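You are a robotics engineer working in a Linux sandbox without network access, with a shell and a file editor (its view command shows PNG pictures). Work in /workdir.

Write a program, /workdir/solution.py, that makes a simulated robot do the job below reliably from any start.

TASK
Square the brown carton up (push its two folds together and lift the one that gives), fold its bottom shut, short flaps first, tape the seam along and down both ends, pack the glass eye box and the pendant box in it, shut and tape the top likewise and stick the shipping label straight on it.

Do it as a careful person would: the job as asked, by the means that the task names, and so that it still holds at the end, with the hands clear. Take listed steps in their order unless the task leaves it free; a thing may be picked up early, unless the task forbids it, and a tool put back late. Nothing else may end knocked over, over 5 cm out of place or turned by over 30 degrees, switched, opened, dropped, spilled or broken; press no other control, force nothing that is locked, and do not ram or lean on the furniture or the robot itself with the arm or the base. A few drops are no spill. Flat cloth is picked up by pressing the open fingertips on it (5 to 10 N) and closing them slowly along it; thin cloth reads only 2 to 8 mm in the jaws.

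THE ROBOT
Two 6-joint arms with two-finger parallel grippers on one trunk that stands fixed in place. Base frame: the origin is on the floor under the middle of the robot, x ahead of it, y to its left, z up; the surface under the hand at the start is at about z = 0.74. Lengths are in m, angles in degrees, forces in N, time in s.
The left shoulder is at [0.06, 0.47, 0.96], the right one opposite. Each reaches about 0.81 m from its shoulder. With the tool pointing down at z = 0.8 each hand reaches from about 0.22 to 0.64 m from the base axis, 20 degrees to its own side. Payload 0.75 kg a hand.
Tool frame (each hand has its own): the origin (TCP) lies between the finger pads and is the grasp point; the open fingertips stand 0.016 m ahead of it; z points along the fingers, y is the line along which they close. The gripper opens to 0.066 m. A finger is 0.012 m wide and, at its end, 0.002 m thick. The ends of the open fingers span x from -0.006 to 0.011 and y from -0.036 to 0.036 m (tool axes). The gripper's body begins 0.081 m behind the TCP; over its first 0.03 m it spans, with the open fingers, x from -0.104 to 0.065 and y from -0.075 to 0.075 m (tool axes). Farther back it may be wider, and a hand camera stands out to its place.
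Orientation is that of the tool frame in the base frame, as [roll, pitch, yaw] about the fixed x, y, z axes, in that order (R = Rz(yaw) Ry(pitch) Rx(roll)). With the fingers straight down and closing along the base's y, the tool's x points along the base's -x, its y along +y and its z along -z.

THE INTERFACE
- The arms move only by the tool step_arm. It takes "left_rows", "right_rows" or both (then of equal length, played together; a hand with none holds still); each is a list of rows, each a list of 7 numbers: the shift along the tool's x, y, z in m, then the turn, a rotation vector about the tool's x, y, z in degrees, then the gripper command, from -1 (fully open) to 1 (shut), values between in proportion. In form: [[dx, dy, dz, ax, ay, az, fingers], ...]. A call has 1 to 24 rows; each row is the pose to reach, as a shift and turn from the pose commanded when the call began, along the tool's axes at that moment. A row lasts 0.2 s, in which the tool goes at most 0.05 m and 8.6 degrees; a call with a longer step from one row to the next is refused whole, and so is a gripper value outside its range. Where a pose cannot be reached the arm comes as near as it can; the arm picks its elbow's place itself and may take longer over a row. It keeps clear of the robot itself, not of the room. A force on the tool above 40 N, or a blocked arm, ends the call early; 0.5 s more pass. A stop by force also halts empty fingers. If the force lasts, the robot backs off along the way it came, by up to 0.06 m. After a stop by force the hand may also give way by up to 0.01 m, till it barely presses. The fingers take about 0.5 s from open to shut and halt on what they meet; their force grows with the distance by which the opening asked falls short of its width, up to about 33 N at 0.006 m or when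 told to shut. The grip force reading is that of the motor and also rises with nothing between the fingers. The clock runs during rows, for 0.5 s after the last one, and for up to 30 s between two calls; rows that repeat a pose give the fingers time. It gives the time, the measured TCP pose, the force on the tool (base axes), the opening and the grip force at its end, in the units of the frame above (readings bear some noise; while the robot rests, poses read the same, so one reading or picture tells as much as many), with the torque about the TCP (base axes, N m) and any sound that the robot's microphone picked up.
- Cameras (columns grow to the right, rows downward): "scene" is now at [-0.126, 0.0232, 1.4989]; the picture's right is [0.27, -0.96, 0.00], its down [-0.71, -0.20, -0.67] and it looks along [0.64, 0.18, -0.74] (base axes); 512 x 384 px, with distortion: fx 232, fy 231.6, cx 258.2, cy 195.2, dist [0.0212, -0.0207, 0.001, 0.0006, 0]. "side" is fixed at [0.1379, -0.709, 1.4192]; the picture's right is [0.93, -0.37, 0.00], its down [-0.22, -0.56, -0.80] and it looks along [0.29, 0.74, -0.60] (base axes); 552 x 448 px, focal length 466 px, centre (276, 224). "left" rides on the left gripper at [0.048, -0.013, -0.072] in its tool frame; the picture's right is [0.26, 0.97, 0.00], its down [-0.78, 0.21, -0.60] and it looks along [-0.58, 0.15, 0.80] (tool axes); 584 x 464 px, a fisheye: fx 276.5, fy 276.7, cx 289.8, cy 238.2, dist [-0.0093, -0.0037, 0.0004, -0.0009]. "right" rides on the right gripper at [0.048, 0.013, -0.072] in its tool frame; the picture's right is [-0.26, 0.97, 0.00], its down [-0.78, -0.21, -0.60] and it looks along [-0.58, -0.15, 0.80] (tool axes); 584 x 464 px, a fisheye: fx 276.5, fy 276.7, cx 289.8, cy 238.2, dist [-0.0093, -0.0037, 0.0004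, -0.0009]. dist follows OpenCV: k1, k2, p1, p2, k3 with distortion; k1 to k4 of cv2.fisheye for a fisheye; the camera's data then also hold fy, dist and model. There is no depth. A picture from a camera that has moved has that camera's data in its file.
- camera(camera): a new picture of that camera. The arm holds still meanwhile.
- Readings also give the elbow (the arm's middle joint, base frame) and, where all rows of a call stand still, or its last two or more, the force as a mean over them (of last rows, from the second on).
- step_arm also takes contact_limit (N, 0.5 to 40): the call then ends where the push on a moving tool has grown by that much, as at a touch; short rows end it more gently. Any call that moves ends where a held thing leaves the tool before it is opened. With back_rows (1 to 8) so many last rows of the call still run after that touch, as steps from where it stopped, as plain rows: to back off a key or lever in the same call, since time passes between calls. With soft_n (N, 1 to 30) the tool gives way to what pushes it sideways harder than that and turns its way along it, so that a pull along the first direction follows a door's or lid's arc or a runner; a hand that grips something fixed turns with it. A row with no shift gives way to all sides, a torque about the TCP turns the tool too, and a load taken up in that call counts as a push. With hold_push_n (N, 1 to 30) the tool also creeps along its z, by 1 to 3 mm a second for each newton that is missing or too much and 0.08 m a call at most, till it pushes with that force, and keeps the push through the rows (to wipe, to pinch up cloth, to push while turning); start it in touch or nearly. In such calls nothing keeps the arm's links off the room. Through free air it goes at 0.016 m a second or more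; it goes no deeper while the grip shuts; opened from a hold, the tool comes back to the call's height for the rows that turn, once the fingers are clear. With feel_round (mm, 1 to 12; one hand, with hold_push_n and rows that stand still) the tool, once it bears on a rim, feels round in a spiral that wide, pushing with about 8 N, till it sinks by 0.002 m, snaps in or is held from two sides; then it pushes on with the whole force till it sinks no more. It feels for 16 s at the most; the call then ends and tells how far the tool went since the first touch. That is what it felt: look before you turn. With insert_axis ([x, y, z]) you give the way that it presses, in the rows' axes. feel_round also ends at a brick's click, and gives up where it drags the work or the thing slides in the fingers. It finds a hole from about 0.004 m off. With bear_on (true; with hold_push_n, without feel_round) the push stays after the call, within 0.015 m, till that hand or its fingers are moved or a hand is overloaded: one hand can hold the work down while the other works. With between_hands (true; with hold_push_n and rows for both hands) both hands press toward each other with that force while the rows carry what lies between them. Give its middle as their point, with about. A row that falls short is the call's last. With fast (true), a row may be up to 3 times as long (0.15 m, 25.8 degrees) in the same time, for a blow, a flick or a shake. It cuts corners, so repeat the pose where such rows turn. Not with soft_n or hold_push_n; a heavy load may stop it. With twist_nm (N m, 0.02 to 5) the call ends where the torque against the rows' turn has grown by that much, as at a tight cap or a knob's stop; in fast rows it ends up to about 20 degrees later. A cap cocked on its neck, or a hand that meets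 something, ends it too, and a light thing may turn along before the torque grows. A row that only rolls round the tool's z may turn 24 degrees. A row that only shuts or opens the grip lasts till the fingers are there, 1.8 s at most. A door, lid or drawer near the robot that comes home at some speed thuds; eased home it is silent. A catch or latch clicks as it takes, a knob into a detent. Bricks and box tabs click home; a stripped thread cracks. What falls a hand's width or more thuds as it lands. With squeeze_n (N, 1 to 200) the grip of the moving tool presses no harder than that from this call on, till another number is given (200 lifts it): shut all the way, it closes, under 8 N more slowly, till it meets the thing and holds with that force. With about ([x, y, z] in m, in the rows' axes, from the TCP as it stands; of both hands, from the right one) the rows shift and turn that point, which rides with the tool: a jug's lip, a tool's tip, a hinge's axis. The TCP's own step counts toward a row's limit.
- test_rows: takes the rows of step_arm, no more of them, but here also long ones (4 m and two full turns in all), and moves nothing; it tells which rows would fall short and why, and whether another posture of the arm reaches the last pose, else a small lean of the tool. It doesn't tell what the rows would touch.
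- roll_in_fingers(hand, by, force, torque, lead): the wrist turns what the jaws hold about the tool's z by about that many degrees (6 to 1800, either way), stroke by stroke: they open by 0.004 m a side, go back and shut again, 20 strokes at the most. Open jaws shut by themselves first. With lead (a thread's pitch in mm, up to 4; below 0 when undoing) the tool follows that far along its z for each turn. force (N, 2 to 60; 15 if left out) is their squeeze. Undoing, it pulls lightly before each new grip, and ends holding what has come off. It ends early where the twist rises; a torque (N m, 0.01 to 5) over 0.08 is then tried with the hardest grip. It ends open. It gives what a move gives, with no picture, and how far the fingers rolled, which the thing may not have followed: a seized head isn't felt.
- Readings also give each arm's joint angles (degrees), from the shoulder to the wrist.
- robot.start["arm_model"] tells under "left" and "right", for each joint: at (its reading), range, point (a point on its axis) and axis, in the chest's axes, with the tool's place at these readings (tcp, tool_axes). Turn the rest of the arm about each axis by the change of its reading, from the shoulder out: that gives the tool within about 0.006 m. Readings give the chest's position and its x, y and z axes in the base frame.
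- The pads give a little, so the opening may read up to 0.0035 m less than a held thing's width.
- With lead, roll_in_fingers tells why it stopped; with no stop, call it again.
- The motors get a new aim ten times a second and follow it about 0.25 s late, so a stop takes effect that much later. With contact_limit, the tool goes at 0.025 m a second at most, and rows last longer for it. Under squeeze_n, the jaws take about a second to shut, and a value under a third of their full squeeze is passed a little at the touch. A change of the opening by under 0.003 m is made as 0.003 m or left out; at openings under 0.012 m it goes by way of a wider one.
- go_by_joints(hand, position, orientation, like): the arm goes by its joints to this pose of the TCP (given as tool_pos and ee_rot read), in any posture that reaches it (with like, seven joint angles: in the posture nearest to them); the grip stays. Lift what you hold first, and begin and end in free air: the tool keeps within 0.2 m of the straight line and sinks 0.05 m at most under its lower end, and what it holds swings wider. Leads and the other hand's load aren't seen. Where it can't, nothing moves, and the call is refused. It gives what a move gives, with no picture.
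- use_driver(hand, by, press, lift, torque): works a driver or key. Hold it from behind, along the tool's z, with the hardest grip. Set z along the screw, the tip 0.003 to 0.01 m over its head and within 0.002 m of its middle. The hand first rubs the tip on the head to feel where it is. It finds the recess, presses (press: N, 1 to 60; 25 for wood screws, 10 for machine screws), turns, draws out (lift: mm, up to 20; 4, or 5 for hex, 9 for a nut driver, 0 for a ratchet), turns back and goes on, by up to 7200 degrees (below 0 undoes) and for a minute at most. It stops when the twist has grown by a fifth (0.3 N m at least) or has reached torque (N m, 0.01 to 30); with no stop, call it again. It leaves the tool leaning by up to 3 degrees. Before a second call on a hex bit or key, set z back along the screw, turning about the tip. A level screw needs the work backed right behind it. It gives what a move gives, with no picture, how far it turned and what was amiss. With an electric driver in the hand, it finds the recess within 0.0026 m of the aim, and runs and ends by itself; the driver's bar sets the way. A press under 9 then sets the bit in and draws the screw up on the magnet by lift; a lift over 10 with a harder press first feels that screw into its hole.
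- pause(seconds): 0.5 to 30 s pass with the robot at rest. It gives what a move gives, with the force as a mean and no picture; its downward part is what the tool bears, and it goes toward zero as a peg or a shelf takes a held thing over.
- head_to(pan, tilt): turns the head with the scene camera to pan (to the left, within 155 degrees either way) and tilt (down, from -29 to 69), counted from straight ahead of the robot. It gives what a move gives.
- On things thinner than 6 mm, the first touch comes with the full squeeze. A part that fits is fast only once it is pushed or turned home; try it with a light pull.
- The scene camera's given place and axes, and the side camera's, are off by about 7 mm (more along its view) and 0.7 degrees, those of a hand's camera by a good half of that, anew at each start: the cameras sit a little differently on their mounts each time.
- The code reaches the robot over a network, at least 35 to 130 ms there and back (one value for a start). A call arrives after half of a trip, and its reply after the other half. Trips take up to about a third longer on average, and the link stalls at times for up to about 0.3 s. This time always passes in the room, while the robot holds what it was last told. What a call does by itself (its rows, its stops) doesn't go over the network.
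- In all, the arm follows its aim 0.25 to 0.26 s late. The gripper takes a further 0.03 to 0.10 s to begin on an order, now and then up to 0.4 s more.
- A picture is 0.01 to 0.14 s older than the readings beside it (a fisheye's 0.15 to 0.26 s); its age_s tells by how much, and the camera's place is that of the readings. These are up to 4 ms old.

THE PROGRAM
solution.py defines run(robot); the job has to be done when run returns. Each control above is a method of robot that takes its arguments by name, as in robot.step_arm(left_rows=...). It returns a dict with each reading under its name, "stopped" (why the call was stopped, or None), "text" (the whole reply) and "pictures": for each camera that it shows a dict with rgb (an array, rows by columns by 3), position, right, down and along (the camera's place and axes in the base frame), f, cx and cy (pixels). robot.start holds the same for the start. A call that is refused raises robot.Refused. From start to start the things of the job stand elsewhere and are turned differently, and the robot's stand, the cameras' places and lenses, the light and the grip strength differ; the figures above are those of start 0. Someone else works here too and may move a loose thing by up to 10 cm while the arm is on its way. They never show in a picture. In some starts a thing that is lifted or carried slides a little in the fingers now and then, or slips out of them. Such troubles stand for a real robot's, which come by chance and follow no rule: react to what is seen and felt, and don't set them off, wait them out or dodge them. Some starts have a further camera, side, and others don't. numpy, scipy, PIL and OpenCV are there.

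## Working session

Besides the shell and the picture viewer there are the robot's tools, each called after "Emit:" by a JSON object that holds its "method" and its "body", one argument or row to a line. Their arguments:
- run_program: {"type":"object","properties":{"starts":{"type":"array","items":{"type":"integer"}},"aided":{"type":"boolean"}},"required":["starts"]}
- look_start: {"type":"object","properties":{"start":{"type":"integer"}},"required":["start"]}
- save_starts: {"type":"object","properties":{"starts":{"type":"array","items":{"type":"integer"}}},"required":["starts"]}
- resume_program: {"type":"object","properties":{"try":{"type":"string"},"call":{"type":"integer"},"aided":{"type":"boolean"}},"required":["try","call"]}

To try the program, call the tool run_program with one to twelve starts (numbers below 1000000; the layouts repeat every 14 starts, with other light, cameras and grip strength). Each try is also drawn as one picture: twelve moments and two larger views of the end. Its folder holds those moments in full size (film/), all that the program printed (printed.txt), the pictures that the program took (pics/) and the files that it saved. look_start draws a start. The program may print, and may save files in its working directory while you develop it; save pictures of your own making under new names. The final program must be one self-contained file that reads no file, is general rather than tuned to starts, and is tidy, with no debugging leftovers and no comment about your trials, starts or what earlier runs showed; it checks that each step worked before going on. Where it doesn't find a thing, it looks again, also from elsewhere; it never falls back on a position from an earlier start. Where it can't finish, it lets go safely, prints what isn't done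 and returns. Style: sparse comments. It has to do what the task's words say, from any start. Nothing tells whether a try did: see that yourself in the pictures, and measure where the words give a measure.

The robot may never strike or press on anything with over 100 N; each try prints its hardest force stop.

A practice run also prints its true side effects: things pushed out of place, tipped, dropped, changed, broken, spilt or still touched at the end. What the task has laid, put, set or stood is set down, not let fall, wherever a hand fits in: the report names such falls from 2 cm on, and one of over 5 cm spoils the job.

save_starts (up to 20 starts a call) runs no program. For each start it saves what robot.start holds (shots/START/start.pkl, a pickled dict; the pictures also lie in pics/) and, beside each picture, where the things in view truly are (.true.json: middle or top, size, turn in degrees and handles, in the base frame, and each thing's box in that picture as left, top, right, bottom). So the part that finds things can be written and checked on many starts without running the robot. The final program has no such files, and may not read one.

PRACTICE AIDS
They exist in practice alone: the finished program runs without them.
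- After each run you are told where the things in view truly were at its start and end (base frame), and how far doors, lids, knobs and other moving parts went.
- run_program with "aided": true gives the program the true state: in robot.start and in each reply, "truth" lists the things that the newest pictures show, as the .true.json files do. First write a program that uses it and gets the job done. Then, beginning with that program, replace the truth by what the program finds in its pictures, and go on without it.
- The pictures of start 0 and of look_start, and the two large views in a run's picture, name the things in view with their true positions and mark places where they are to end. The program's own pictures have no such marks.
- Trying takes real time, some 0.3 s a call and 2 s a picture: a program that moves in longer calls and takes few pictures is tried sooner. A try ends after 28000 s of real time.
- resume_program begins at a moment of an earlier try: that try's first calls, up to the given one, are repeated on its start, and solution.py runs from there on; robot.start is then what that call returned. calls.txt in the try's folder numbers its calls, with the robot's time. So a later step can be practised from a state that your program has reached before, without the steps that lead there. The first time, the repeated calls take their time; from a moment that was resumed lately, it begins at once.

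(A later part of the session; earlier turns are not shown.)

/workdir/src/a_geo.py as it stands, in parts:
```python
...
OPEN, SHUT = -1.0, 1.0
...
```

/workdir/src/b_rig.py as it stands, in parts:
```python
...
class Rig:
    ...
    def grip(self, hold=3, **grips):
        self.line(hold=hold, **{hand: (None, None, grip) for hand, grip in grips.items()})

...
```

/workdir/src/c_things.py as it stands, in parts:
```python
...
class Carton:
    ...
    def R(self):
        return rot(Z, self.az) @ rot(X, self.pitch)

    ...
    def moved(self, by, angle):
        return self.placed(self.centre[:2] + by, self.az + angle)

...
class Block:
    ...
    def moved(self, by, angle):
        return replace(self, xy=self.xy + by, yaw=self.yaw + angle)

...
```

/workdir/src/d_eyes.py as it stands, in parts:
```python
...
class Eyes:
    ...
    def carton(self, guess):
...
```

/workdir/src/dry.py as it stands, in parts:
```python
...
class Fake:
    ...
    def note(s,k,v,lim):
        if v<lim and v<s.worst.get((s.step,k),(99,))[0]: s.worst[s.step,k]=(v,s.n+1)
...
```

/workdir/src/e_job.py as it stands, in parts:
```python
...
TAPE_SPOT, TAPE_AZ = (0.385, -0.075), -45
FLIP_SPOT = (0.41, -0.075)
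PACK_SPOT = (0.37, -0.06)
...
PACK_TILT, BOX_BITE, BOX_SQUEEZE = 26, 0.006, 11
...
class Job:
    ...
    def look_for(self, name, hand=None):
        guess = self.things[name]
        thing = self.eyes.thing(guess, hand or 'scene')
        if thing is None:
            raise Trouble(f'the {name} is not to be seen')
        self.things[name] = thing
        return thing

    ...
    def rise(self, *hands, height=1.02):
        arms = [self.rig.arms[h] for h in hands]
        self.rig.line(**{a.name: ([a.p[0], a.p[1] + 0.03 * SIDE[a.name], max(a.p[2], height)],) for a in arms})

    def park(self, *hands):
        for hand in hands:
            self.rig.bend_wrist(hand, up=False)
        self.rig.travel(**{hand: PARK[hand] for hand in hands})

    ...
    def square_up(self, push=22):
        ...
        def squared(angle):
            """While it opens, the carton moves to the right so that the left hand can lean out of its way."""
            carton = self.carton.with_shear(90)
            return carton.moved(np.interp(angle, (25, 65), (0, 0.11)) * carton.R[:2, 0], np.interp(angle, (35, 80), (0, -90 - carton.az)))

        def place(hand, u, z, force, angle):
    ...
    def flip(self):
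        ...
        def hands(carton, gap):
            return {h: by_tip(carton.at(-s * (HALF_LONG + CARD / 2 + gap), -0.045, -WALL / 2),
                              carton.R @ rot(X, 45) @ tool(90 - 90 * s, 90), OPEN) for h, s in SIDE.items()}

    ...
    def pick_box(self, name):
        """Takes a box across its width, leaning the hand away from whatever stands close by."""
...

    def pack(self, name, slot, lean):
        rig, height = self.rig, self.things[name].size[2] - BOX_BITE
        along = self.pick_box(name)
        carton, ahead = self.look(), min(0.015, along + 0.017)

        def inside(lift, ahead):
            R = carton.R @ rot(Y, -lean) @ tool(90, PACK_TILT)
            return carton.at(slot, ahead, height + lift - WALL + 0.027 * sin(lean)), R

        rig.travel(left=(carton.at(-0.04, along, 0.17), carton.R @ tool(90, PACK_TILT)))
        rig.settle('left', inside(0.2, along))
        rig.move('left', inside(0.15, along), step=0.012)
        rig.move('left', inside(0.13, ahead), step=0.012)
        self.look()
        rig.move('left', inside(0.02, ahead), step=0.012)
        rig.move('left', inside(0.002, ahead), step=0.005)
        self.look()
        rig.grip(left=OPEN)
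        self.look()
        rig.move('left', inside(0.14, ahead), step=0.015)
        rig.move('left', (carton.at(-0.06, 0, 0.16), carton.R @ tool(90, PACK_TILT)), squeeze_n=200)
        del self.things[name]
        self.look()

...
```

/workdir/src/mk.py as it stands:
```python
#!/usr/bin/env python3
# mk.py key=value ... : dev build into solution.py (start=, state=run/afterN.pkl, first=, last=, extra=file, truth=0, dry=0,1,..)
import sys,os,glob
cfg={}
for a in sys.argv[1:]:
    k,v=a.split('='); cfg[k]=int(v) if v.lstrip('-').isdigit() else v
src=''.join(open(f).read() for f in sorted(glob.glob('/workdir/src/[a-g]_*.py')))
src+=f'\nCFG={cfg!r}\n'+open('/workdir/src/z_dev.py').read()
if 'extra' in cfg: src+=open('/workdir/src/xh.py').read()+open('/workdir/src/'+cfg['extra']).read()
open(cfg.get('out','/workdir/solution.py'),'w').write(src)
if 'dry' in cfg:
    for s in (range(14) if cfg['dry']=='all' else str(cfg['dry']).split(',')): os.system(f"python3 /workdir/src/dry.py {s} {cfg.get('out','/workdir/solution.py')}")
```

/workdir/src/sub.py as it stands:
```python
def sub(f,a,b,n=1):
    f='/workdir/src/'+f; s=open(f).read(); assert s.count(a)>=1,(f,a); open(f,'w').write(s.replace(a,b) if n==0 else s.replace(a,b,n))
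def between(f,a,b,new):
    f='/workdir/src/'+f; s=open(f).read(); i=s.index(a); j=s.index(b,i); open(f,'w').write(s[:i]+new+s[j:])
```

```bash
cd /workdir/src; python3 - <<'EOF'
from sub import *
sub('e_job.py','''            return carton.moved(np.interp(angle, (25, 65), (0, 0.11)) * carton.R[:2, 0], np.interp(angle, (35, 80), (0, -90 - carton.az)))
''','''            t, x = np.interp(angle, (25, 65), (0, 1)), carton.centre[0]
            return carton.moved((t * (np.clip(x, 0.36, 0.42) - x), -0.11 * t), t * (-90 - carton.az))
''')
sub('e_job.py','FLIP_SPOT = (0.41, -0.075)','FLIP_SPOT = (0.39, -0.09)')
EOF
cat > /workdir/dr <<'EOF'
#!/bin/bash
# dr regex args : dry run on all layouts, compact
re=$1; shift; cd /workdir/src; python3 mk.py out=/workdir/tmp/dry_solution.py "$@"
seq 0 13 | xargs -P2 -I{} sh -c 'python3 dry.py {} /workdir/tmp/dry_solution.py > /workdir/tmp/dry_{}.txt 2>&1'
for s in $(seq 0 13); do echo -n "[$s] "; grep -E "^ +($re):|ERROR|Error" /workdir/tmp/dry_$s.txt | sed -E 's/[LR] table=-?[0-9]+@[0-9]+,?//g; s/:[a-z_<>]+://' | grep '=\|ERR\|Err' | tr -d '\n' | tr -s ' ' | cut -c1-${W:-200}; echo; done | grep -v '^$'
EOF
chmod +x /workdir/dr; /workdir/dr '1|2|3|17|18' last=18
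```

```text
[0]  1 L feeder=2@65, 18 L platform=7@334, R platform=10@334, R jump=-25@337
[1]  2 L platform=8@84 18 L platform=7@334, R platform=10@334, R jump=-25@337
[2]  2 L platform=4@84, R platform=5@93 18 L platform=7@334, R platform=10@334, R jump=-25@337
[3]  1 L glass eye box=4@65, L pendant box=6@65 18 L platform=7@334, R platform=10@334, R jump=-25@337
[4]  1 R j6=8@66 2 L platform=8@84 18 L platform=7@334, R platform=10@334, R jump=-25@337
[5]  18 L platform=7@334, R platform=10@334, R jump=-25@337
[6]  1 R gun=-2@66, L feeder=6@68 17 L feeder=3@324 18 L platform=7@334, R platform=10@334, R jump=-25@337
[7]  1 L feeder=2@65, 18 L platform=7@334, R platform=10@334, R jump=-25@337
[8]  1 L pendant box=-2@65, L feeder=2@65, 18 L platform=7@334, R platform=10@334, R jump=-25@337
[9]  1 L pendant box=-5@65, L feeder=2@65, 2 L platform=2@84, R platform=8@93 17 L feeder=-1@324 18 L platform=7@334, R platform=10@334, R jump=-25@337
[10]  18 L platform=7@334, R platform=10@334, R jump=-25@337
[11]  1 R gun=-0@66 18 L platform=7@334, R platform=10@334, R jump=-25@337
[12]  1 L pendant box=-2@65, L feeder=2@65, 18 L platform=7@334, R platform=10@334, R jump=-25@337
[13]  1 L feeder=2@69 2 L platform=4@84, R platform=6@93 18 L platform=7@334, R platform=10@334, R jump=-25@337
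```

```bash
cd /workdir/src; sed -i 's/gap), -0.045, -WALL \/ 2)/gap), -0.055, -WALL \/ 2)/; s/FLIP_SPOT = (0.39, -0.09)/FLIP_SPOT = (0.395, -0.095)/' e_job.py; /workdir/dr '17|18' last=18 | head -14 | cut -c1-120; python3 - <<'EOF'
from sub import *
sub('e_job.py','''    def pack(self, name, slot, lean):
        rig, height = self.rig, self.things[name].size[2] - BOX_BITE
        along = self.pick_box(name)
''','''    def pack(self, name, slot, lean):
        rig, height = self.rig, self.things[name].size[2] - BOX_BITE
        for _ in range(3):
            try:
                along = self.pick_box(name)
                break
            except Trouble as trouble:
                self.note(trouble)
                rig.grip(left=OPEN)
                self.rise('left')
                self.park('left')
                self.look_for(name)
''')
EOF
python3 mk.py quiet=60
```

```text
[0]  18 L platform=9@334, R jump=-25@337
[1]  18 L platform=9@334, R jump=-25@337
[2]  18 L platform=9@334, R jump=-25@337
[3]  18 L platform=9@334, R jump=-25@337
[4]  18 L platform=9@334, R jump=-25@337
[5]  18 L platform=9@334, R jump=-25@337
[6]  18 L platform=9@334, R jump=-25@337
[7]  18 L platform=9@334, R jump=-25@337
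[8]  18 L platform=9@334, R jump=-25@337
[9]  17 L feeder=6@324 18 L platform=9@334, R jump=-25@337
[10]  18 L platform=9@334, R jump=-25@337
[11]  18 L platform=9@334, R jump=-25@337
[12]  18 L platform=9@334, R jump=-25@337
[13]  18 L platform=9@334, R jump=-25@337
```

Emit:
{"method": "run_program", "body": {
  "starts": [2,3,4,5,6,7,8,9,10,11,12,13],
  "aided": true
}}

```text
start 2: the program ran to its end; ended at 143 s after 81 calls; force stops 1, the hardest at 41 N; side effects: carton right is still touched; carton back is still touched; carton left is still touched; picture: runs/098_start2/film.png
truly, at the start (base frame, m): brown carton middle [0.308, 0.085, 0.742], turned -88.0 degrees; glass eye box middle [0.254, 0.326, 0.765], turned -88.0 degrees; brown carton inside top [0.271, 0.084, 0.836], turned -88.0 degrees; pendant box middle [0.361, 0.31, 0.76], turned -102.0 degrees; shipping label middle [0.508, 0.294, 0.815], turned -114.0 degrees; label feeder middle [0.531, 0.284, 0.777], turned -114.0 degrees; red tape gun middle [0.414, -0.314, 0.769], turned 3.0 degrees; brown carton left top flap middle [0.394, 0.1, 0.749], turned to 0.0 degrees (shut 90.0, open 0.0); brown carton left wall middle [0.307, 0.097, 0.749], turned to 2.0 degrees (shut 90.0, open 0.0); brown carton front top flap middle [0.398, 0.087, 0.742], turned to 0.0 degrees (shut 90.0, open 0.0); clay scale middle [0.393, -0.781, 0.748], turned -104.0 degrees; clay scale middle [0.459, -0.781, 0.748], turned -102.0 degrees; brown carton left bottom flap middle [0.221, 0.095, 0.749], turned to 0.0 degrees (shut 90.0, open 0.0); clay scale middle [0.525, -0.78, 0.748], turned -96.0 degrees; brown carton front bottom flap middle [0.218, 0.082, 0.742], turned to 0.0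 degrees (shut 90.0, open 0.0)
truly, at the end (base frame, m): glass eye box middle [0.254, 0.326, 0.765], turned -88.0 degrees; brown carton inside top [0.276, 0.089, 0.85], turned -89.0 degrees; pendant box middle [0.361, 0.31, 0.76], turned -102.0 degrees; shipping label middle [0.508, 0.294, 0.815], turned -114.0 degrees; brown carton right wall middle [0.318, -0.114, 0.806], turned to 13.8 degrees (shut 90.0, open 0.0); brown carton left wall middle [0.313, 0.095, 0.78], turned to 13.8 degrees (shut 90.0, open 0.0); brown carton back wall middle [0.317, -0.095, 0.829], turned to 166.2 degrees (shut 90.0, open 0.0); brown carton right top flap middle [0.404, -0.112, 0.806], turned to -0.0 degrees (shut 90.0, open 0.0); brown carton left bottom flap middle [0.227, 0.093, 0.78], turned to -0.3 degrees (shut 90.0, open 0.0); brown carton back top flap middle [0.407, -0.093, 0.829], turned to 0.0 degrees (shut 90.0, open 0.0); brown carton left top flap middle [0.399, 0.097, 0.78], turned to 0.0 degrees (shut 90.0, open 0.0); brown carton front bottom flap middle [0.223, 0.074, 0.757], turned to 0.9 degrees (shut 90.0, open 0.0); brown carton right bottom flap middle [0.232, -0.116, 0.805], turned to -0.7 degrees (shut 90.0, open 0.0); brown carton back bottom flap middle [0.227, -0.097, 0.828], turned to 1.5 degrees (shut 90.0, open 0.0); brown carton front top flap middle [0.403, 0.078, 0.757], turned to 0.1 degrees (shut 90.0, open 0.0); red tape gun middle [0.414, -0.314, 0.769], turned 3.0 degrees
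truly, parts that move: brown carton left top flap turns from 90 (shut) to 0 (open) degrees: 0 at the start, 0 to 0 on the way, 0 at the end; brown carton left wall turns from 90 (shut) to 0 (open) degrees: 2 at the start, 2 to 18.6 on the way, 13.8 at the end; brown carton front top flap turns from 90 (shut) to 0 (open) degrees: 0 at the start, 0 to 0.1 on the way, 0.1 at the end; brown carton left bottom flap turns from 90 (shut) to 0 (open) degrees: 0 at the start, -0.3 to 0 on the way, -0.3 at the end; brown carton front bottom flap turns from 90 (shut) to 0 (open) degrees: 0 at the start, 0 to 0.9 on the way, 0.9 at the end; brown carton right wall turns from 90 (shut) to 0 (open) degrees: 2 at the start, 2 to 13.8 on the way, 13.8 at the end; brown carton back wall turns from 90 (shut) to 0 (open) degrees: 178 at the start, 161.4 to 178 on the way, 166.2 at the end; brown carton right bottom flap turns from 90 (shut) to 0 (open) degrees: -0 at the start, -0.7 to -0 on the way, -0.7 at the end

start 3: the program ran to its end; ended at 143 s after 80 calls; force stops 1, the hardest at 40 N; side effects: carton right is still touched; carton left is still touched; picture: runs/098_start3/film.png
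truly, at the start (base frame, m): brown carton middle [0.408, -0.042, 0.742], turned -76.0 degrees; glass eye box middle [0.307, 0.154, 0.765], turned -81.0 degrees; brown carton inside top [0.372, -0.051, 0.836], turned -76.0 degrees; pendant box middle [0.402, 0.176, 0.76], turned -92.0 degrees; shipping label middle [0.559, 0.195, 0.815], turned -115.0 degrees; label feeder middle [0.583, 0.184, 0.777], turned -115.0 degrees; brown carton left bottom flap middle [0.321, -0.05, 0.749], turned to 0.0 degrees (shut 90.0, open 0.0); brown carton front bottom flap middle [0.32, -0.063, 0.742], turned to 0.0 degrees (shut 90.0, open 0.0); brown carton left wall middle [0.405, -0.03, 0.749], turned to 2.0 degrees (shut 90.0, open 0.0); brown carton back bottom flap middle [0.364, -0.243, 0.752], turned to 0.0 degrees (shut 90.0, open 0.0); brown carton back wall middle [0.451, -0.222, 0.752], turned to 178.0 degrees (shut 90.0, open 0.0); brown carton left top flap middle [0.489, -0.01, 0.749], turned to 0.0 degrees (shut 90.0, open 0.0); brown carton front top flap middle [0.495, -0.021, 0.742], turned to 0.0 degrees (shut 90.0, open 0.0); brown carton back top flap middle [0.539, -0.201, 0.752], turned to 0.0 degrees (shut 90.0, open 0.0)
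truly, at the end (base frame, m): brown carton middle [0.409, -0.072, 0.753], turned -82.0 degrees; glass eye box middle [0.307, 0.154, 0.765], turned -81.0 degrees; brown carton inside top [0.372, -0.067, 0.847], turned -82.0 degrees; pendant box middle [0.402, 0.176, 0.76], turned -92.0 degrees; shipping label middle [0.559, 0.195, 0.815], turned -115.0 degrees; brown carton left wall middle [0.406, -0.046, 0.793], turned to 24.9 degrees (shut 90.0, open 0.0); brown carton right wall middle [0.434, -0.255, 0.812], turned to 24.9 degrees (shut 90.0, open 0.0); brown carton back wall middle [0.431, -0.229, 0.852], turned to 155.1 degrees (shut 90.0, open 0.0); brown carton right top flap middle [0.52, -0.243, 0.812], turned to -0.0 degrees (shut 90.0, open 0.0); brown carton left bottom flap middle [0.321, -0.057, 0.794], turned to 0.0 degrees (shut 90.0, open 0.0); brown carton back top flap middle [0.52, -0.217, 0.852], turned to 0.0 degrees (shut 90.0, open 0.0); brown carton left top flap middle [0.491, -0.034, 0.793], turned to 0.0 degrees (shut 90.0, open 0.0); brown carton front bottom flap middle [0.32, -0.084, 0.753], turned to 0.0 degrees (shut 90.0, open 0.0); brown carton right bottom flap middle [0.349, -0.266, 0.812], turned to -0.0 degrees (shut 90.0, open 0.0); brown carton back bottom flap middle [0.342, -0.241, 0.853], turned to 0.0 degrees (shut 90.0, open 0.0); brown carton front top flap middle [0.499, -0.06, 0.753], turned to 0.1 degrees (shut 90.0, open 0.0)
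truly, parts that move: brown carton left bottom flap turns from 90 (shut) to 0 (open) degrees: 0 at the start, 0 to 0 on the way, 0 at the end; brown carton front bottom flap turns from 90 (shut) to 0 (open) degrees: 0 at the start, 0 to 0 on the way, 0 at the end; brown carton left wall turns from 90 (shut) to 0 (open) degrees: 2 at the start, 2 to 24.9 on the way, 24.9 at the end; brown carton back bottom flap turns from 90 (shut) to 0 (open) degrees: 0 at the start, 0 to 0 on the way, 0 at the end; brown carton back wall turns from 90 (shut) to 0 (open) degrees: 178 at the start, 155.1 to 178 on the way, 155.1 at the end; brown carton left top flap turns from 90 (shut) to 0 (open) degrees: 0 at the start, 0 to 0 on the way, 0 at the end; brown carton front top flap turns from 90 (shut) to 0 (open) degrees: 0 at the start, 0 to 0.1 on the way, 0.1 at the end; brown carton back top flap turns from 90 (shut) to 0 (open) degrees: 0 at the start, 0 to 0 on the way, 0 at the end

start 4: the program ran to its end; ended at 1033 s after 569 calls; force stops 0; side effects: carton front top is still touched; parcel gun is still touched; picture: runs/098_start4/film.png
truly, at the start (base frame, m): brown carton middle [0.392, -0.062, 0.742], turned -97.0 degrees; glass eye box middle [0.315, 0.233, 0.765], turned -82.0 degrees; brown carton inside top [0.355, -0.058, 0.836], turned -97.0 degrees; pendant box middle [0.407, 0.163, 0.76], turned -105.0 degrees; shipping label middle [0.53, 0.163, 0.815], turned -98.0 degrees; brown carton left bottom flap middle [0.308, -0.039, 0.749], turned to 0.0 degrees (shut 90.0, open 0.0); brown carton left wall middle [0.394, -0.05, 0.749], turned to 2.0 degrees (shut 90.0, open 0.0); brown carton front bottom flap middle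 [0.303, -0.051, 0.742], turned to 0.0 degrees (shut 90.0, open 0.0); brown carton back bottom flap middle [0.279, -0.234, 0.752], turned to 0.0 degrees (shut 90.0, open 0.0); brown carton back wall middle [0.369, -0.246, 0.752], turned to 178.0 degrees (shut 90.0, open 0.0); brown carton left top flap middle [0.479, -0.061, 0.749], turned to 0.0 degrees (shut 90.0, open 0.0); brown carton front top flap middle [0.482, -0.074, 0.742], turned to 0.0 degrees (shut 90.0, open 0.0); brown carton right bottom flap middle [0.282, -0.247, 0.745], turned to -0.0 degrees (shut 90.0, open 0.0); brown carton right wall middle [0.367, -0.259, 0.745], turned to 2.0 degrees (shut 90.0, open 0.0); brown carton back top flap middle [0.458, -0.257, 0.752], turned to 0.0 degrees (shut 90.0, open 0.0); brown carton right top flap middle [0.453, -0.269, 0.745], turned to -0.0 degrees (shut 90.0, open 0.0)
truly, at the end (base frame, m): glass eye box middle [0.337, -0.054, 0.772], turned -131.0 degrees; brown carton inside top [0.384, -0.074, 0.748], turned -44.0 degrees; pendant box middle [0.406, -0.1, 0.767], turned -135.0 degrees; shipping label middle [0.53, 0.163, 0.815], turned -98.0 degrees; brown carton left top flap middle [0.344, -0.034, 0.824], turned to 89.8 degrees (shut 90.0, open 0.0); brown carton left wall middle [0.309, -0.002, 0.785], turned to 88.1 degrees (shut 90.0, open 0.0); brown carton front top flap middle [0.417, -0.04, 0.828], turned to 89.8 degrees (shut 90.0, open 0.0); brown carton back top flap middle [0.355, -0.113, 0.828], turned to 90.0 degrees (shut 90.0, open 0.0); red tape gun middle [0.539, -0.172, 1.001], turned 73.0 degrees; brown carton left bottom flap middle [0.344, -0.034, 0.745], turned to 89.8 degrees (shut 90.0, open 0.0); brown carton front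 bottom flap middle [0.417, -0.04, 0.742], turned to 90.0 degrees (shut 90.0, open 0.0); brown carton right top flap middle [0.428, -0.119, 0.824], turned to 89.8 degrees (shut 90.0, open 0.0); brown carton back wall middle [0.322, -0.146, 0.785], turned to 91.9 degrees (shut 90.0, open 0.0); brown carton back bottom flap middle [0.355, -0.113, 0.742], turned to 90.0 degrees (shut 90.0, open 0.0); brown carton right bottom flap middle [0.428, -0.119, 0.745], turned to 89.8 degrees (shut 90.0, open 0.0); brown carton right wall middle [0.462, -0.151, 0.785], turned to 88.1 degrees (shut 90.0, open 0.0)
truly, parts that move: brown carton left bottom flap turns from 90 (shut) to 0 (open) degrees: 0 at the start, -40.5 to 94.7 on the way, 89.8 at the end; brown carton left wall turns from 90 (shut) to 0 (open) degrees: 2 at the start, 2 to 135 on the way, 88.1 at the end; brown carton front bottom flap turns from 90 (shut) to 0 (open) degrees: 0 at the start, -0.6 to 90.4 on the way, 90 at the end; brown carton back bottom flap turns from 90 (shut) to 0 (open) degrees: 0 at the start, -5.1 to 90.3 on the way, 90 at the end; brown carton back wall turns from 90 (shut) to 0 (open) degrees: 178 at the start, 45 to 178 on the way, 91.9 at the end; brown carton left top flap turns from 90 (shut) to 0 (open) degrees: 0 at the start, -40.3 to 95.5 on the way, 89.8 at the end; brown carton front top flap turns from 90 (shut) to 0 (open) degrees: 0 at the start, -3.1 to 90.4 on the way, 89.8 at the end; brown carton right bottom flap turns from 90 (shut) to 0 (open) degrees: -0 at the start, -40.3 to 94.6 on the way, 89.8 at the end

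start 5: the program ran to its end; ended at 406 s after 221 calls; force stops 0; side effects: parcel gun is still touched; picture: runs/098_start5/film.png
truly, at the start (base frame, m): brown carton middle [0.437, -0.006, 0.742], turned -107.0 degrees; glass eye box middle [0.294, 0.199, 0.765], turned 90.0 degrees; brown carton inside top [0.402, 0.005, 0.836], turned -107.0 degrees; pendant box middle [0.446, 0.246, 0.76], turned 51.0 degrees; shipping label middle [0.575, 0.215, 0.815], turned -75.0 degrees; brown carton back bottom flap middle [0.297, -0.156, 0.752], turned to 0.0 degrees (shut 90.0, open 0.0); brown carton back wall middle [0.383, -0.183, 0.752], turned to 178.0 degrees (shut 90.0, open 0.0); brown carton left bottom flap middle [0.359, 0.032, 0.749], turned to 0.0 degrees (shut 90.0, open 0.0); brown carton front bottom flap middle [0.351, 0.021, 0.742], turned to 0.0 degrees (shut 90.0, open 0.0); brown carton left wall middle [0.441, 0.006, 0.749], turned to 2.0 degrees (shut 90.0, open 0.0); brown carton back top flap middle [0.469, -0.209, 0.752], turned to 0.0 degrees (shut 90.0, open 0.0); brown carton left top flap middle [0.524, -0.02, 0.749], turned to 0.0 degrees (shut 90.0, open 0.0); brown carton front top flap middle [0.524, -0.033, 0.742], turned to 0.0 degrees (shut 90.0, open 0.0); label feeder middle [0.6, 0.222, 0.777], turned -75.0 degrees; red tape gun middle [0.519, -0.35, 0.769], turned 32.0 degrees
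truly, at the end (base frame, m): brown carton middle [0.326, -0.141, 0.876], turned -46.0 degrees; glass eye box middle [0.294, 0.199, 0.765], turned 90.0 degrees; brown carton inside top [0.394, -0.075, 0.914], turned -46.0 degrees; pendant box middle [0.446, 0.246, 0.76], turned 51.0 degrees; shipping label middle [0.575, 0.215, 0.815], turned -75.0 degrees; red tape gun middle [0.438, -0.118, 1.055], turned 136.0 degrees; brown carton left wall middle [0.322, 0.0, 0.876], turned to 88.0 degrees (shut 90.0, open 0.0); brown carton left bottom flap middle [0.353, -0.035, 0.916], turned to 90.0 degrees (shut 90.0, open 0.0); brown carton right bottom flap middle [0.439, -0.12, 0.916], turned to 90.0 degrees (shut 90.0, open 0.0); brown carton back bottom flap middle [0.432, -0.047, 0.919], turned to 90.2 degrees (shut 90.0, open 0.0); brown carton front bottom flap middle [0.36, -0.108, 0.92], turned to 90.0 degrees (shut 90.0, open 0.0); brown carton left top flap middle [0.322, 0.0, 0.79], turned to 0.0 degrees (shut 90.0, open 0.0); brown carton back wall middle [0.466, -0.014, 0.876], turned to 92.0 degrees (shut 90.0, open 0.0); brown carton front top flap middle [0.327, -0.14, 0.786], turned to 1.8 degrees (shut 90.0, open 0.0); brown carton back top flap middle [0.467, -0.014, 0.786], turned to -1.0 degrees (shut 90.0, open 0.0)
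truly, parts that move: brown carton back bottom flap turns from 90 (shut) to 0 (open) degrees: 0 at the start, -4.7 to 90.3 on the way, 90.2 at the end; brown carton back wall turns from 90 (shut) to 0 (open) degrees: 178 at the start, 45 to 178 on the way, 92 at the end; brown carton left bottom flap turns from 90 (shut) to 0 (open) degrees: 0 at the start, -40.9 to 93 on the way, 90 at the end; brown carton front bottom flap turns from 90 (shut) to 0 (open) degrees: 0 at the start, -2 to 90.3 on the way, 90 at the end; brown carton left wall turns from 90 (shut) to 0 (open) degrees: 2 at the start, 2 to 135 on the way, 88 at the end; brown carton back top flap turns from 90 (shut) to 0 (open) degrees: 0 at the start, -2.3 to 3.1 on the way, -1 at the end; brown carton left top flap turns from 90 (shut) to 0 (open) degrees: 0 at the start, 0 to 0 on the way, 0 at the end; brown carton front top flap turns from 90 (shut) to 0 (open) degrees: 0 at the start, -1.9 to 2.9 on the way, 1.8 at the end

start 6: the program ran to its end; ended at 366 s after 202 calls; force stops 0; side effects: carton back bottom is still touched; carton front bottom is still touched; parcel gun is still touched; picture: runs/098_start6/film.png
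truly, at the start (base frame, m): brown carton middle [0.439, -0.04, 0.742], turned -80.0 degrees; glass eye box middle [0.301, 0.217, 0.765], turned -85.0 degrees; brown carton inside top [0.403, -0.046, 0.836], turned -80.0 degrees; pendant box middle [0.383, 0.211, 0.76], turned -89.0 degrees; shipping label middle [0.496, 0.182, 0.815], turned -110.0 degrees; label feeder middle [0.521, 0.173, 0.777], turned -110.0 degrees; brown carton left bottom flap middle [0.352, -0.042, 0.749], turned to 0.0 degrees (shut 90.0, open 0.0); brown carton front bottom flap middle [0.35, -0.055, 0.742], turned to 0.0 degrees (shut 90.0, open 0.0); brown carton left wall middle [0.437, -0.028, 0.749], turned to 2.0 degrees (shut 90.0, open 0.0); brown carton back bottom flap middle [0.382, -0.237, 0.752], turned to 0.0 degrees (shut 90.0, open 0.0); brown carton left top flap middle [0.522, -0.013, 0.749], turned to 0.0 degrees (shut 90.0, open 0.0); brown carton front top flap middle [0.528, -0.025, 0.742], turned to 0.0 degrees (shut 90.0, open 0.0); brown carton back wall middle [0.47, -0.222, 0.752], turned to 178.0 degrees (shut 90.0, open 0.0); brown carton back top flap middle [0.559, -0.207, 0.752], turned to 0.0 degrees (shut 90.0, open 0.0)
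truly, at the end (base frame, m): brown carton middle [0.327, -0.142, 0.876], turned -45.0 degrees; glass eye box middle [0.301, 0.217, 0.765], turned -85.0 degrees; brown carton inside top [0.393, -0.075, 0.914], turned -45.0 degrees; pendant box middle [0.383, 0.211, 0.76], turned -89.0 degrees; shipping label middle [0.496, 0.182, 0.815], turned -110.0 degrees; brown carton left bottom flap middle [0.351, -0.035, 0.916], turned to 89.8 degrees (shut 90.0, open 0.0); brown carton left wall middle [0.319, -0.002, 0.876], turned to 88.6 degrees (shut 90.0, open 0.0); brown carton front bottom flap middle [0.36, -0.109, 0.92], turned to 89.7 degrees (shut 90.0, open 0.0); brown carton back bottom flap middle [0.429, -0.045, 0.919], turned to 90.1 degrees (shut 90.0, open 0.0); red tape gun middle [0.537, -0.18, 1.09], turned 79.0 degrees; brown carton back wall middle [0.462, -0.011, 0.876], turned to 91.4 degrees (shut 90.0, open 0.0); brown carton right bottom flap middle [0.438, -0.118, 0.916], turned to 89.8 degrees (shut 90.0, open 0.0); brown carton left top flap middle [0.319, -0.002, 0.79], turned to 0.0 degrees (shut 90.0, open 0.0); brown carton right wall middle [0.471, -0.152, 0.876], turned to 88.6 degrees (shut 90.0, open 0.0); brown carton front top flap middle [0.329, -0.14, 0.786], turned to 3.4 degrees (shut 90.0, open 0.0); brown carton back top flap middle [0.464, -0.01, 0.786], turned to -3.0 degrees (shut 90.0, open 0.0)
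truly, parts that move: brown carton left bottom flap turns from 90 (shut) to 0 (open) degrees: 0 at the start, -40.9 to 95.1 on the way, 89.8 at the end; brown carton front bottom flap turns from 90 (shut) to 0 (open) degrees: 0 at the start, -0.9 to 90.5 on the way, 89.7 at the end; brown carton left wall turns from 90 (shut) to 0 (open) degrees: 2 at the start, 2 to 135 on the way, 88.6 at the end; brown carton back bottom flap turns from 90 (shut) to 0 (open) degrees: 0 at the start, -6.3 to 90.3 on the way, 90.1 at the end; brown carton left top flap turns from 90 (shut) to 0 (open) degrees: 0 at the start, 0 to 0 on the way, 0 at the end; brown carton front top flap turns from 90 (shut) to 0 (open) degrees: 0 at the start, -2.7 to 3.6 on the way, 3.4 at the end; brown carton back wall turns from 90 (shut) to 0 (open) degrees: 178 at the start, 45 to 178 on the way, 91.4 at the end; brown carton back top flap turns from 90 (shut) to 0 (open) degrees: 0 at the start, -3.3 to 3.7 on the way, -3 at the end

start 7: the program ran to its end; ended at 374 s after 201 calls; force stops 0; side effects: carton back bottom is still touched; carton front bottom is still touched; parcel gun is still touched; picture: runs/098_start7/film.png
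truly, at the start (base frame, m): brown carton middle [0.412, -0.028, 0.742], turned -90.0 degrees; glass eye box middle [0.28, 0.204, 0.765], turned -91.0 degrees; brown carton inside top [0.375, -0.028, 0.836], turned -90.0 degrees; pendant box middle [0.386, 0.237, 0.76], turned -66.0 degrees; shipping label middle [0.51, 0.18, 0.815], turned -90.0 degrees; brown carton left bottom flap middle [0.326, -0.015, 0.749], turned to 0.0 degrees (shut 90.0, open 0.0); brown carton front bottom flap middle [0.322, -0.028, 0.742], turned to 0.0 degrees (shut 90.0, open 0.0); brown carton left wall middle [0.412, -0.015, 0.749], turned to 2.0 degrees (shut 90.0, open 0.0); brown carton back bottom flap middle [0.322, -0.212, 0.752], turned to 0.0 degrees (shut 90.0, open 0.0); brown carton back wall middle [0.412, -0.212, 0.752], turned to 178.0 degrees (shut 90.0, open 0.0); brown carton right bottom flap middle [0.326, -0.225, 0.745], turned to -0.0 degrees (shut 90.0, open 0.0); brown carton right wall middle [0.412, -0.225, 0.745], turned to 2.0 degrees (shut 90.0, open 0.0); brown carton left top flap middle [0.498, -0.015, 0.749], turned to 0.0 degrees (shut 90.0, open 0.0); brown carton front top flap middle [0.502, -0.028, 0.742], turned to 0.0 degrees (shut 90.0, open 0.0); brown carton back top flap middle [0.502, -0.212, 0.752], turned to 0.0 degrees (shut 90.0, open 0.0); brown carton right top flap middle [0.498, -0.225, 0.745], turned to -0.0 degrees (shut 90.0, open 0.0)
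truly, at the end (base frame, m): brown carton middle [0.328, -0.143, 0.876], turned -46.0 degrees; glass eye box middle [0.28, 0.204, 0.765], turned -91.0 degrees; brown carton inside top [0.396, -0.077, 0.914], turned -46.0 degrees; pendant box middle [0.386, 0.237, 0.76], turned -66.0 degrees; shipping label middle [0.51, 0.18, 0.815], turned -90.0 degrees; brown carton left bottom flap middle [0.355, -0.038, 0.916], turned to 89.8 degrees (shut 90.0, open 0.0); brown carton left wall middle [0.323, -0.003, 0.876], turned to 87.9 degrees (shut 90.0, open 0.0); brown carton front bottom flap middle [0.362, -0.11, 0.92], turned to 89.9 degrees (shut 90.0, open 0.0); brown carton back bottom flap middle [0.434, -0.048, 0.92], turned to 90.1 degrees (shut 90.0, open 0.0); red tape gun middle [0.537, -0.187, 1.086], turned 80.0 degrees; brown carton right bottom flap middle [0.441, -0.121, 0.916], turned to 89.8 degrees (shut 90.0, open 0.0); brown carton back wall middle [0.468, -0.016, 0.876], turned to 92.1 degrees (shut 90.0, open 0.0); brown carton left top flap middle [0.323, -0.003, 0.79], turned to 0.0 degrees (shut 90.0, open 0.0); brown carton front top flap middle [0.33, -0.141, 0.786], turned to 2.8 degrees (shut 90.0, open 0.0); brown carton right wall middle [0.473, -0.156, 0.876], turned to 87.9 degrees (shut 90.0, open 0.0); brown carton back top flap middle [0.469, -0.014, 0.786], turned to -2.2 degrees (shut 90.0, open 0.0)
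truly, parts that move: brown carton left bottom flap turns from 90 (shut) to 0 (open) degrees: 0 at the start, -40.3 to 94.8 on the way, 89.8 at the end; brown carton front bottom flap turns from 90 (shut) to 0 (open) degrees: 0 at the start, -2.4 to 90.3 on the way, 89.9 at the end; brown carton left wall turns from 90 (shut) to 0 (open) degrees: 2 at the start, 2 to 135 on the way, 87.9 at the end; brown carton back bottom flap turns from 90 (shut) to 0 (open) degrees: 0 at the start, -3.6 to 90.3 on the way, 90.1 at the end; brown carton back wall turns from 90 (shut) to 0 (open) degrees: 178 at the start, 45 to 178 on the way, 92.1 at the end; brown carton right bottom flap turns from 90 (shut) to 0 (open) degrees: -0 at the start, -41 to 94.1 on the way, 89.8 at the end; brown carton right wall turns from 90 (shut) to 0 (open) degrees: 2 at the start, 2 to 135 on the way, 87.9 at the end; brown carton left top flap turns from 90 (shut) to 0 (open) degrees: 0 at the start, 0 to 0 on the way, 0 at the end

start 8: the program ran to its end; ended at 382 s after 202 calls; force stops 0; side effects: carton back bottom is still touched; carton front bottom is still touched; parcel gun is still touched; picture: runs/098_start8/film.png
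truly, at the start (base frame, m): brown carton middle [0.412, -0.028, 0.742], turned -90.0 degrees; glass eye box middle [0.313, 0.259, 0.765], turned -91.0 degrees; brown carton inside top [0.375, -0.028, 0.836], turned -90.0 degrees; pendant box middle [0.4, 0.18, 0.76], turned -93.0 degrees; shipping label middle [0.51, 0.18, 0.815], turned -90.0 degrees; brown carton left bottom flap middle [0.326, -0.015, 0.749], turned to 0.0 degrees (shut 90.0, open 0.0); label feeder middle [0.536, 0.18, 0.777], turned -90.0 degrees; brown carton front bottom flap middle [0.322, -0.028, 0.742], turned to 0.0 degrees (shut 90.0, open 0.0); brown carton left wall middle [0.412, -0.015, 0.749], turned to 2.0 degrees (shut 90.0, open 0.0); brown carton back bottom flap middle [0.322, -0.212, 0.752], turned to 0.0 degrees (shut 90.0, open 0.0); brown carton back wall middle [0.412, -0.212, 0.752], turned to 178.0 degrees (shut 90.0, open 0.0); brown carton left top flap middle [0.498, -0.015, 0.749], turned to 0.0 degrees (shut 90.0, open 0.0); brown carton right bottom flap middle [0.326, -0.225, 0.745], turned to -0.0 degrees (shut 90.0, open 0.0); brown carton front top flap middle [0.502, -0.028, 0.742], turned to 0.0 degrees (shut 90.0, open 0.0); brown carton right wall middle [0.412, -0.225, 0.745], turned to 2.0 degrees (shut 90.0, open 0.0); brown carton back top flap middle [0.502, -0.212, 0.752], turned to 0.0 degrees (shut 90.0, open 0.0)
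truly, at the end (base frame, m): brown carton middle [0.325, -0.146, 0.876], turned -45.0 degrees; glass eye box middle [0.313, 0.259, 0.765], turned -91.0 degrees; brown carton inside top [0.392, -0.08, 0.914], turned -45.0 degrees; pendant box middle [0.4, 0.18, 0.76], turned -93.0 degrees; shipping label middle [0.51, 0.18, 0.815], turned -90.0 degrees; brown carton left bottom flap middle [0.351, -0.04, 0.916], turned to 89.8 degrees (shut 90.0, open 0.0); brown carton left wall middle [0.319, -0.006, 0.876], turned to 87.9 degrees (shut 90.0, open 0.0); brown carton front bottom flap middle [0.358, -0.113, 0.92], turned to 90.0 degrees (shut 90.0, open 0.0); brown carton back bottom flap middle [0.43, -0.051, 0.92], turned to 90.0 degrees (shut 90.0, open 0.0); red tape gun middle [0.533, -0.193, 1.087], turned 82.0 degrees; brown carton right bottom flap middle [0.437, -0.124, 0.916], turned to 89.8 degrees (shut 90.0, open 0.0); brown carton back wall middle [0.463, -0.018, 0.876], turned to 92.1 degrees (shut 90.0, open 0.0); brown carton left top flap middle [0.319, -0.006, 0.79], turned to 0.0 degrees (shut 90.0, open 0.0); brown carton front top flap middle [0.327, -0.144, 0.786], turned to 3.4 degrees (shut 90.0, open 0.0); brown carton right wall middle [0.469, -0.158, 0.876], turned to 87.9 degrees (shut 90.0, open 0.0); brown carton back top flap middle [0.465, -0.017, 0.786], turned to -2.0 degrees (shut 90.0, open 0.0)
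truly, parts that move: brown carton left bottom flap turns from 90 (shut) to 0 (open) degrees: 0 at the start, -40.1 to 92.1 on the way, 89.8 at the end; brown carton front bottom flap turns from 90 (shut) to 0 (open) degrees: 0 at the start, -1.7 to 90.3 on the way, 90 at the end; brown carton left wall turns from 90 (shut) to 0 (open) degrees: 2 at the start, 2 to 135 on the way, 87.9 at the end; brown carton back bottom flap turns from 90 (shut) to 0 (open) degrees: 0 at the start, -4.5 to 90.3 on the way, 90 at the end; brown carton back wall turns from 90 (shut) to 0 (open) degrees: 178 at the start, 45 to 178 on the way, 92.1 at the end; brown carton left top flap turns from 90 (shut) to 0 (open) degrees: 0 at the start, 0 to 0 on the way, 0 at the end; brown carton right bottom flap turns from 90 (shut) to 0 (open) degrees: -0 at the start, -40.3 to 92.3 on the way, 89.8 at the end; brown carton front top flap turns from 90 (shut) to 0 (open) degrees: 0 at the start, -2.3 to 3.8 on the way, 3.4 at the end

start 9: the program ran to its end; ended at 1148 s after 634 calls; force stops 0; side effects: none; picture: runs/098_start9/film.png
truly, at the start (base frame, m): brown carton middle [0.362, -0.028, 0.742], turned -90.0 degrees; glass eye box middle [0.26, 0.268, 0.765], turned 105.0 degrees; brown carton inside top [0.325, -0.028, 0.836], turned -90.0 degrees; pendant box middle [0.298, 0.153, 0.76], turned 164.0 degrees; shipping label middle [0.46, 0.18, 0.815], turned -90.0 degrees; brown carton left wall middle [0.362, -0.015, 0.749], turned to 2.0 degrees (shut 90.0, open 0.0); brown carton left bottom flap middle [0.276, -0.015, 0.749], turned to 0.0 degrees (shut 90.0, open 0.0); label feeder middle [0.486, 0.18, 0.777], turned -90.0 degrees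; brown carton front bottom flap middle [0.272, -0.028, 0.742], turned to 0.0 degrees (shut 90.0, open 0.0); brown carton left top flap middle [0.448, -0.015, 0.749], turned to 0.0 degrees (shut 90.0, open 0.0); brown carton front top flap middle [0.452, -0.028, 0.742], turned to 0.0 degrees (shut 90.0, open 0.0); brown carton back wall middle [0.362, -0.212, 0.752], turned to 178.0 degrees (shut 90.0, open 0.0); brown carton back bottom flap middle [0.272, -0.212, 0.752], turned to 0.0 degrees (shut 90.0, open 0.0); brown carton back top flap middle [0.452, -0.212, 0.752], turned to 0.0 degrees (shut 90.0, open 0.0); red tape gun middle [0.424, -0.426, 0.769], turned 10.0 degrees; leaflet middle [0.759, -0.12, 0.873], turned -90.0 degrees
truly, at the end (base frame, m): brown carton middle [0.45, -0.008, 0.785], turned -44.0 degrees; glass eye box middle [0.335, -0.059, 0.772], turned -136.0 degrees; brown carton inside top [0.384, -0.076, 0.748], turned -44.0 degrees; pendant box middle [0.402, -0.11, 0.767], turned 46.0 degrees; shipping label middle [0.413, -0.05, 0.83], turned -134.0 degrees; brown carton back top flap middle [0.356, -0.114, 0.828], turned to 90.1 degrees (shut 90.0, open 0.0); brown carton back wall middle [0.323, -0.148, 0.785], turned to 91.9 degrees (shut 90.0, open 0.0); brown carton right top flap middle [0.428, -0.12, 0.824], turned to 90.0 degrees (shut 90.0, open 0.0); red tape gun middle [0.429, -0.438, 0.769], turned 7.0 degrees; brown carton right wall middle [0.463, -0.152, 0.785], turned to 88.1 degrees (shut 90.0, open 0.0); label feeder middle [0.486, 0.18, 0.777], turned -90.0 degrees; brown carton left top flap middle [0.344, -0.035, 0.824], turned to 90.0 degrees (shut 90.0, open 0.0); brown carton back bottom flap middle [0.356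, -0.114, 0.742], turned to 90.0 degrees (shut 90.0, open 0.0); brown carton front top flap middle [0.417, -0.042, 0.828], turned to 90.2 degrees (shut 90.0, open 0.0); brown carton left wall middle [0.309, -0.004, 0.785], turned to 88.1 degrees (shut 90.0, open 0.0); brown carton left bottom flap middle [0.344, -0.035, 0.745], turned to 89.7 degrees (shut 90.0, open 0.0)
truly, parts that move: brown carton left wall turns from 90 (shut) to 0 (open) degrees: 2 at the start, 2 to 135 on the way, 88.1 at the end; brown carton left bottom flap turns from 90 (shut) to 0 (open) degrees: 0 at the start, -39.9 to 94.7 on the way, 89.7 at the end; brown carton front bottom flap turns from 90 (shut) to 0 (open) degrees: 0 at the start, -1.2 to 90.3 on the way, 90 at the end; brown carton left top flap turns from 90 (shut) to 0 (open) degrees: 0 at the start, -40.2 to 94.8 on the way, 90 at the end; brown carton front top flap turns from 90 (shut) to 0 (open) degrees: 0 at the start, -3.1 to 90.4 on the way, 90.2 at the end; brown carton back wall turns from 90 (shut) to 0 (open) degrees: 178 at the start, 45 to 178 on the way, 91.9 at the end; brown carton back bottom flap turns from 90 (shut) to 0 (open) degrees: 0 at the start, -4.6 to 90.3 on the way, 90 at the end; brown carton back top flap turns from 90 (shut) to 0 (open) degrees: 0 at the start, -5.9 to 90.3 on the way, 90.1 at the end

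start 10: the program ran to its end; ended at 693 s after 388 calls; force stops 1, the hardest at 40 N; side effects: carton back bottom is still touched; carton front bottom is still touched; picture: runs/098_start10/film.png
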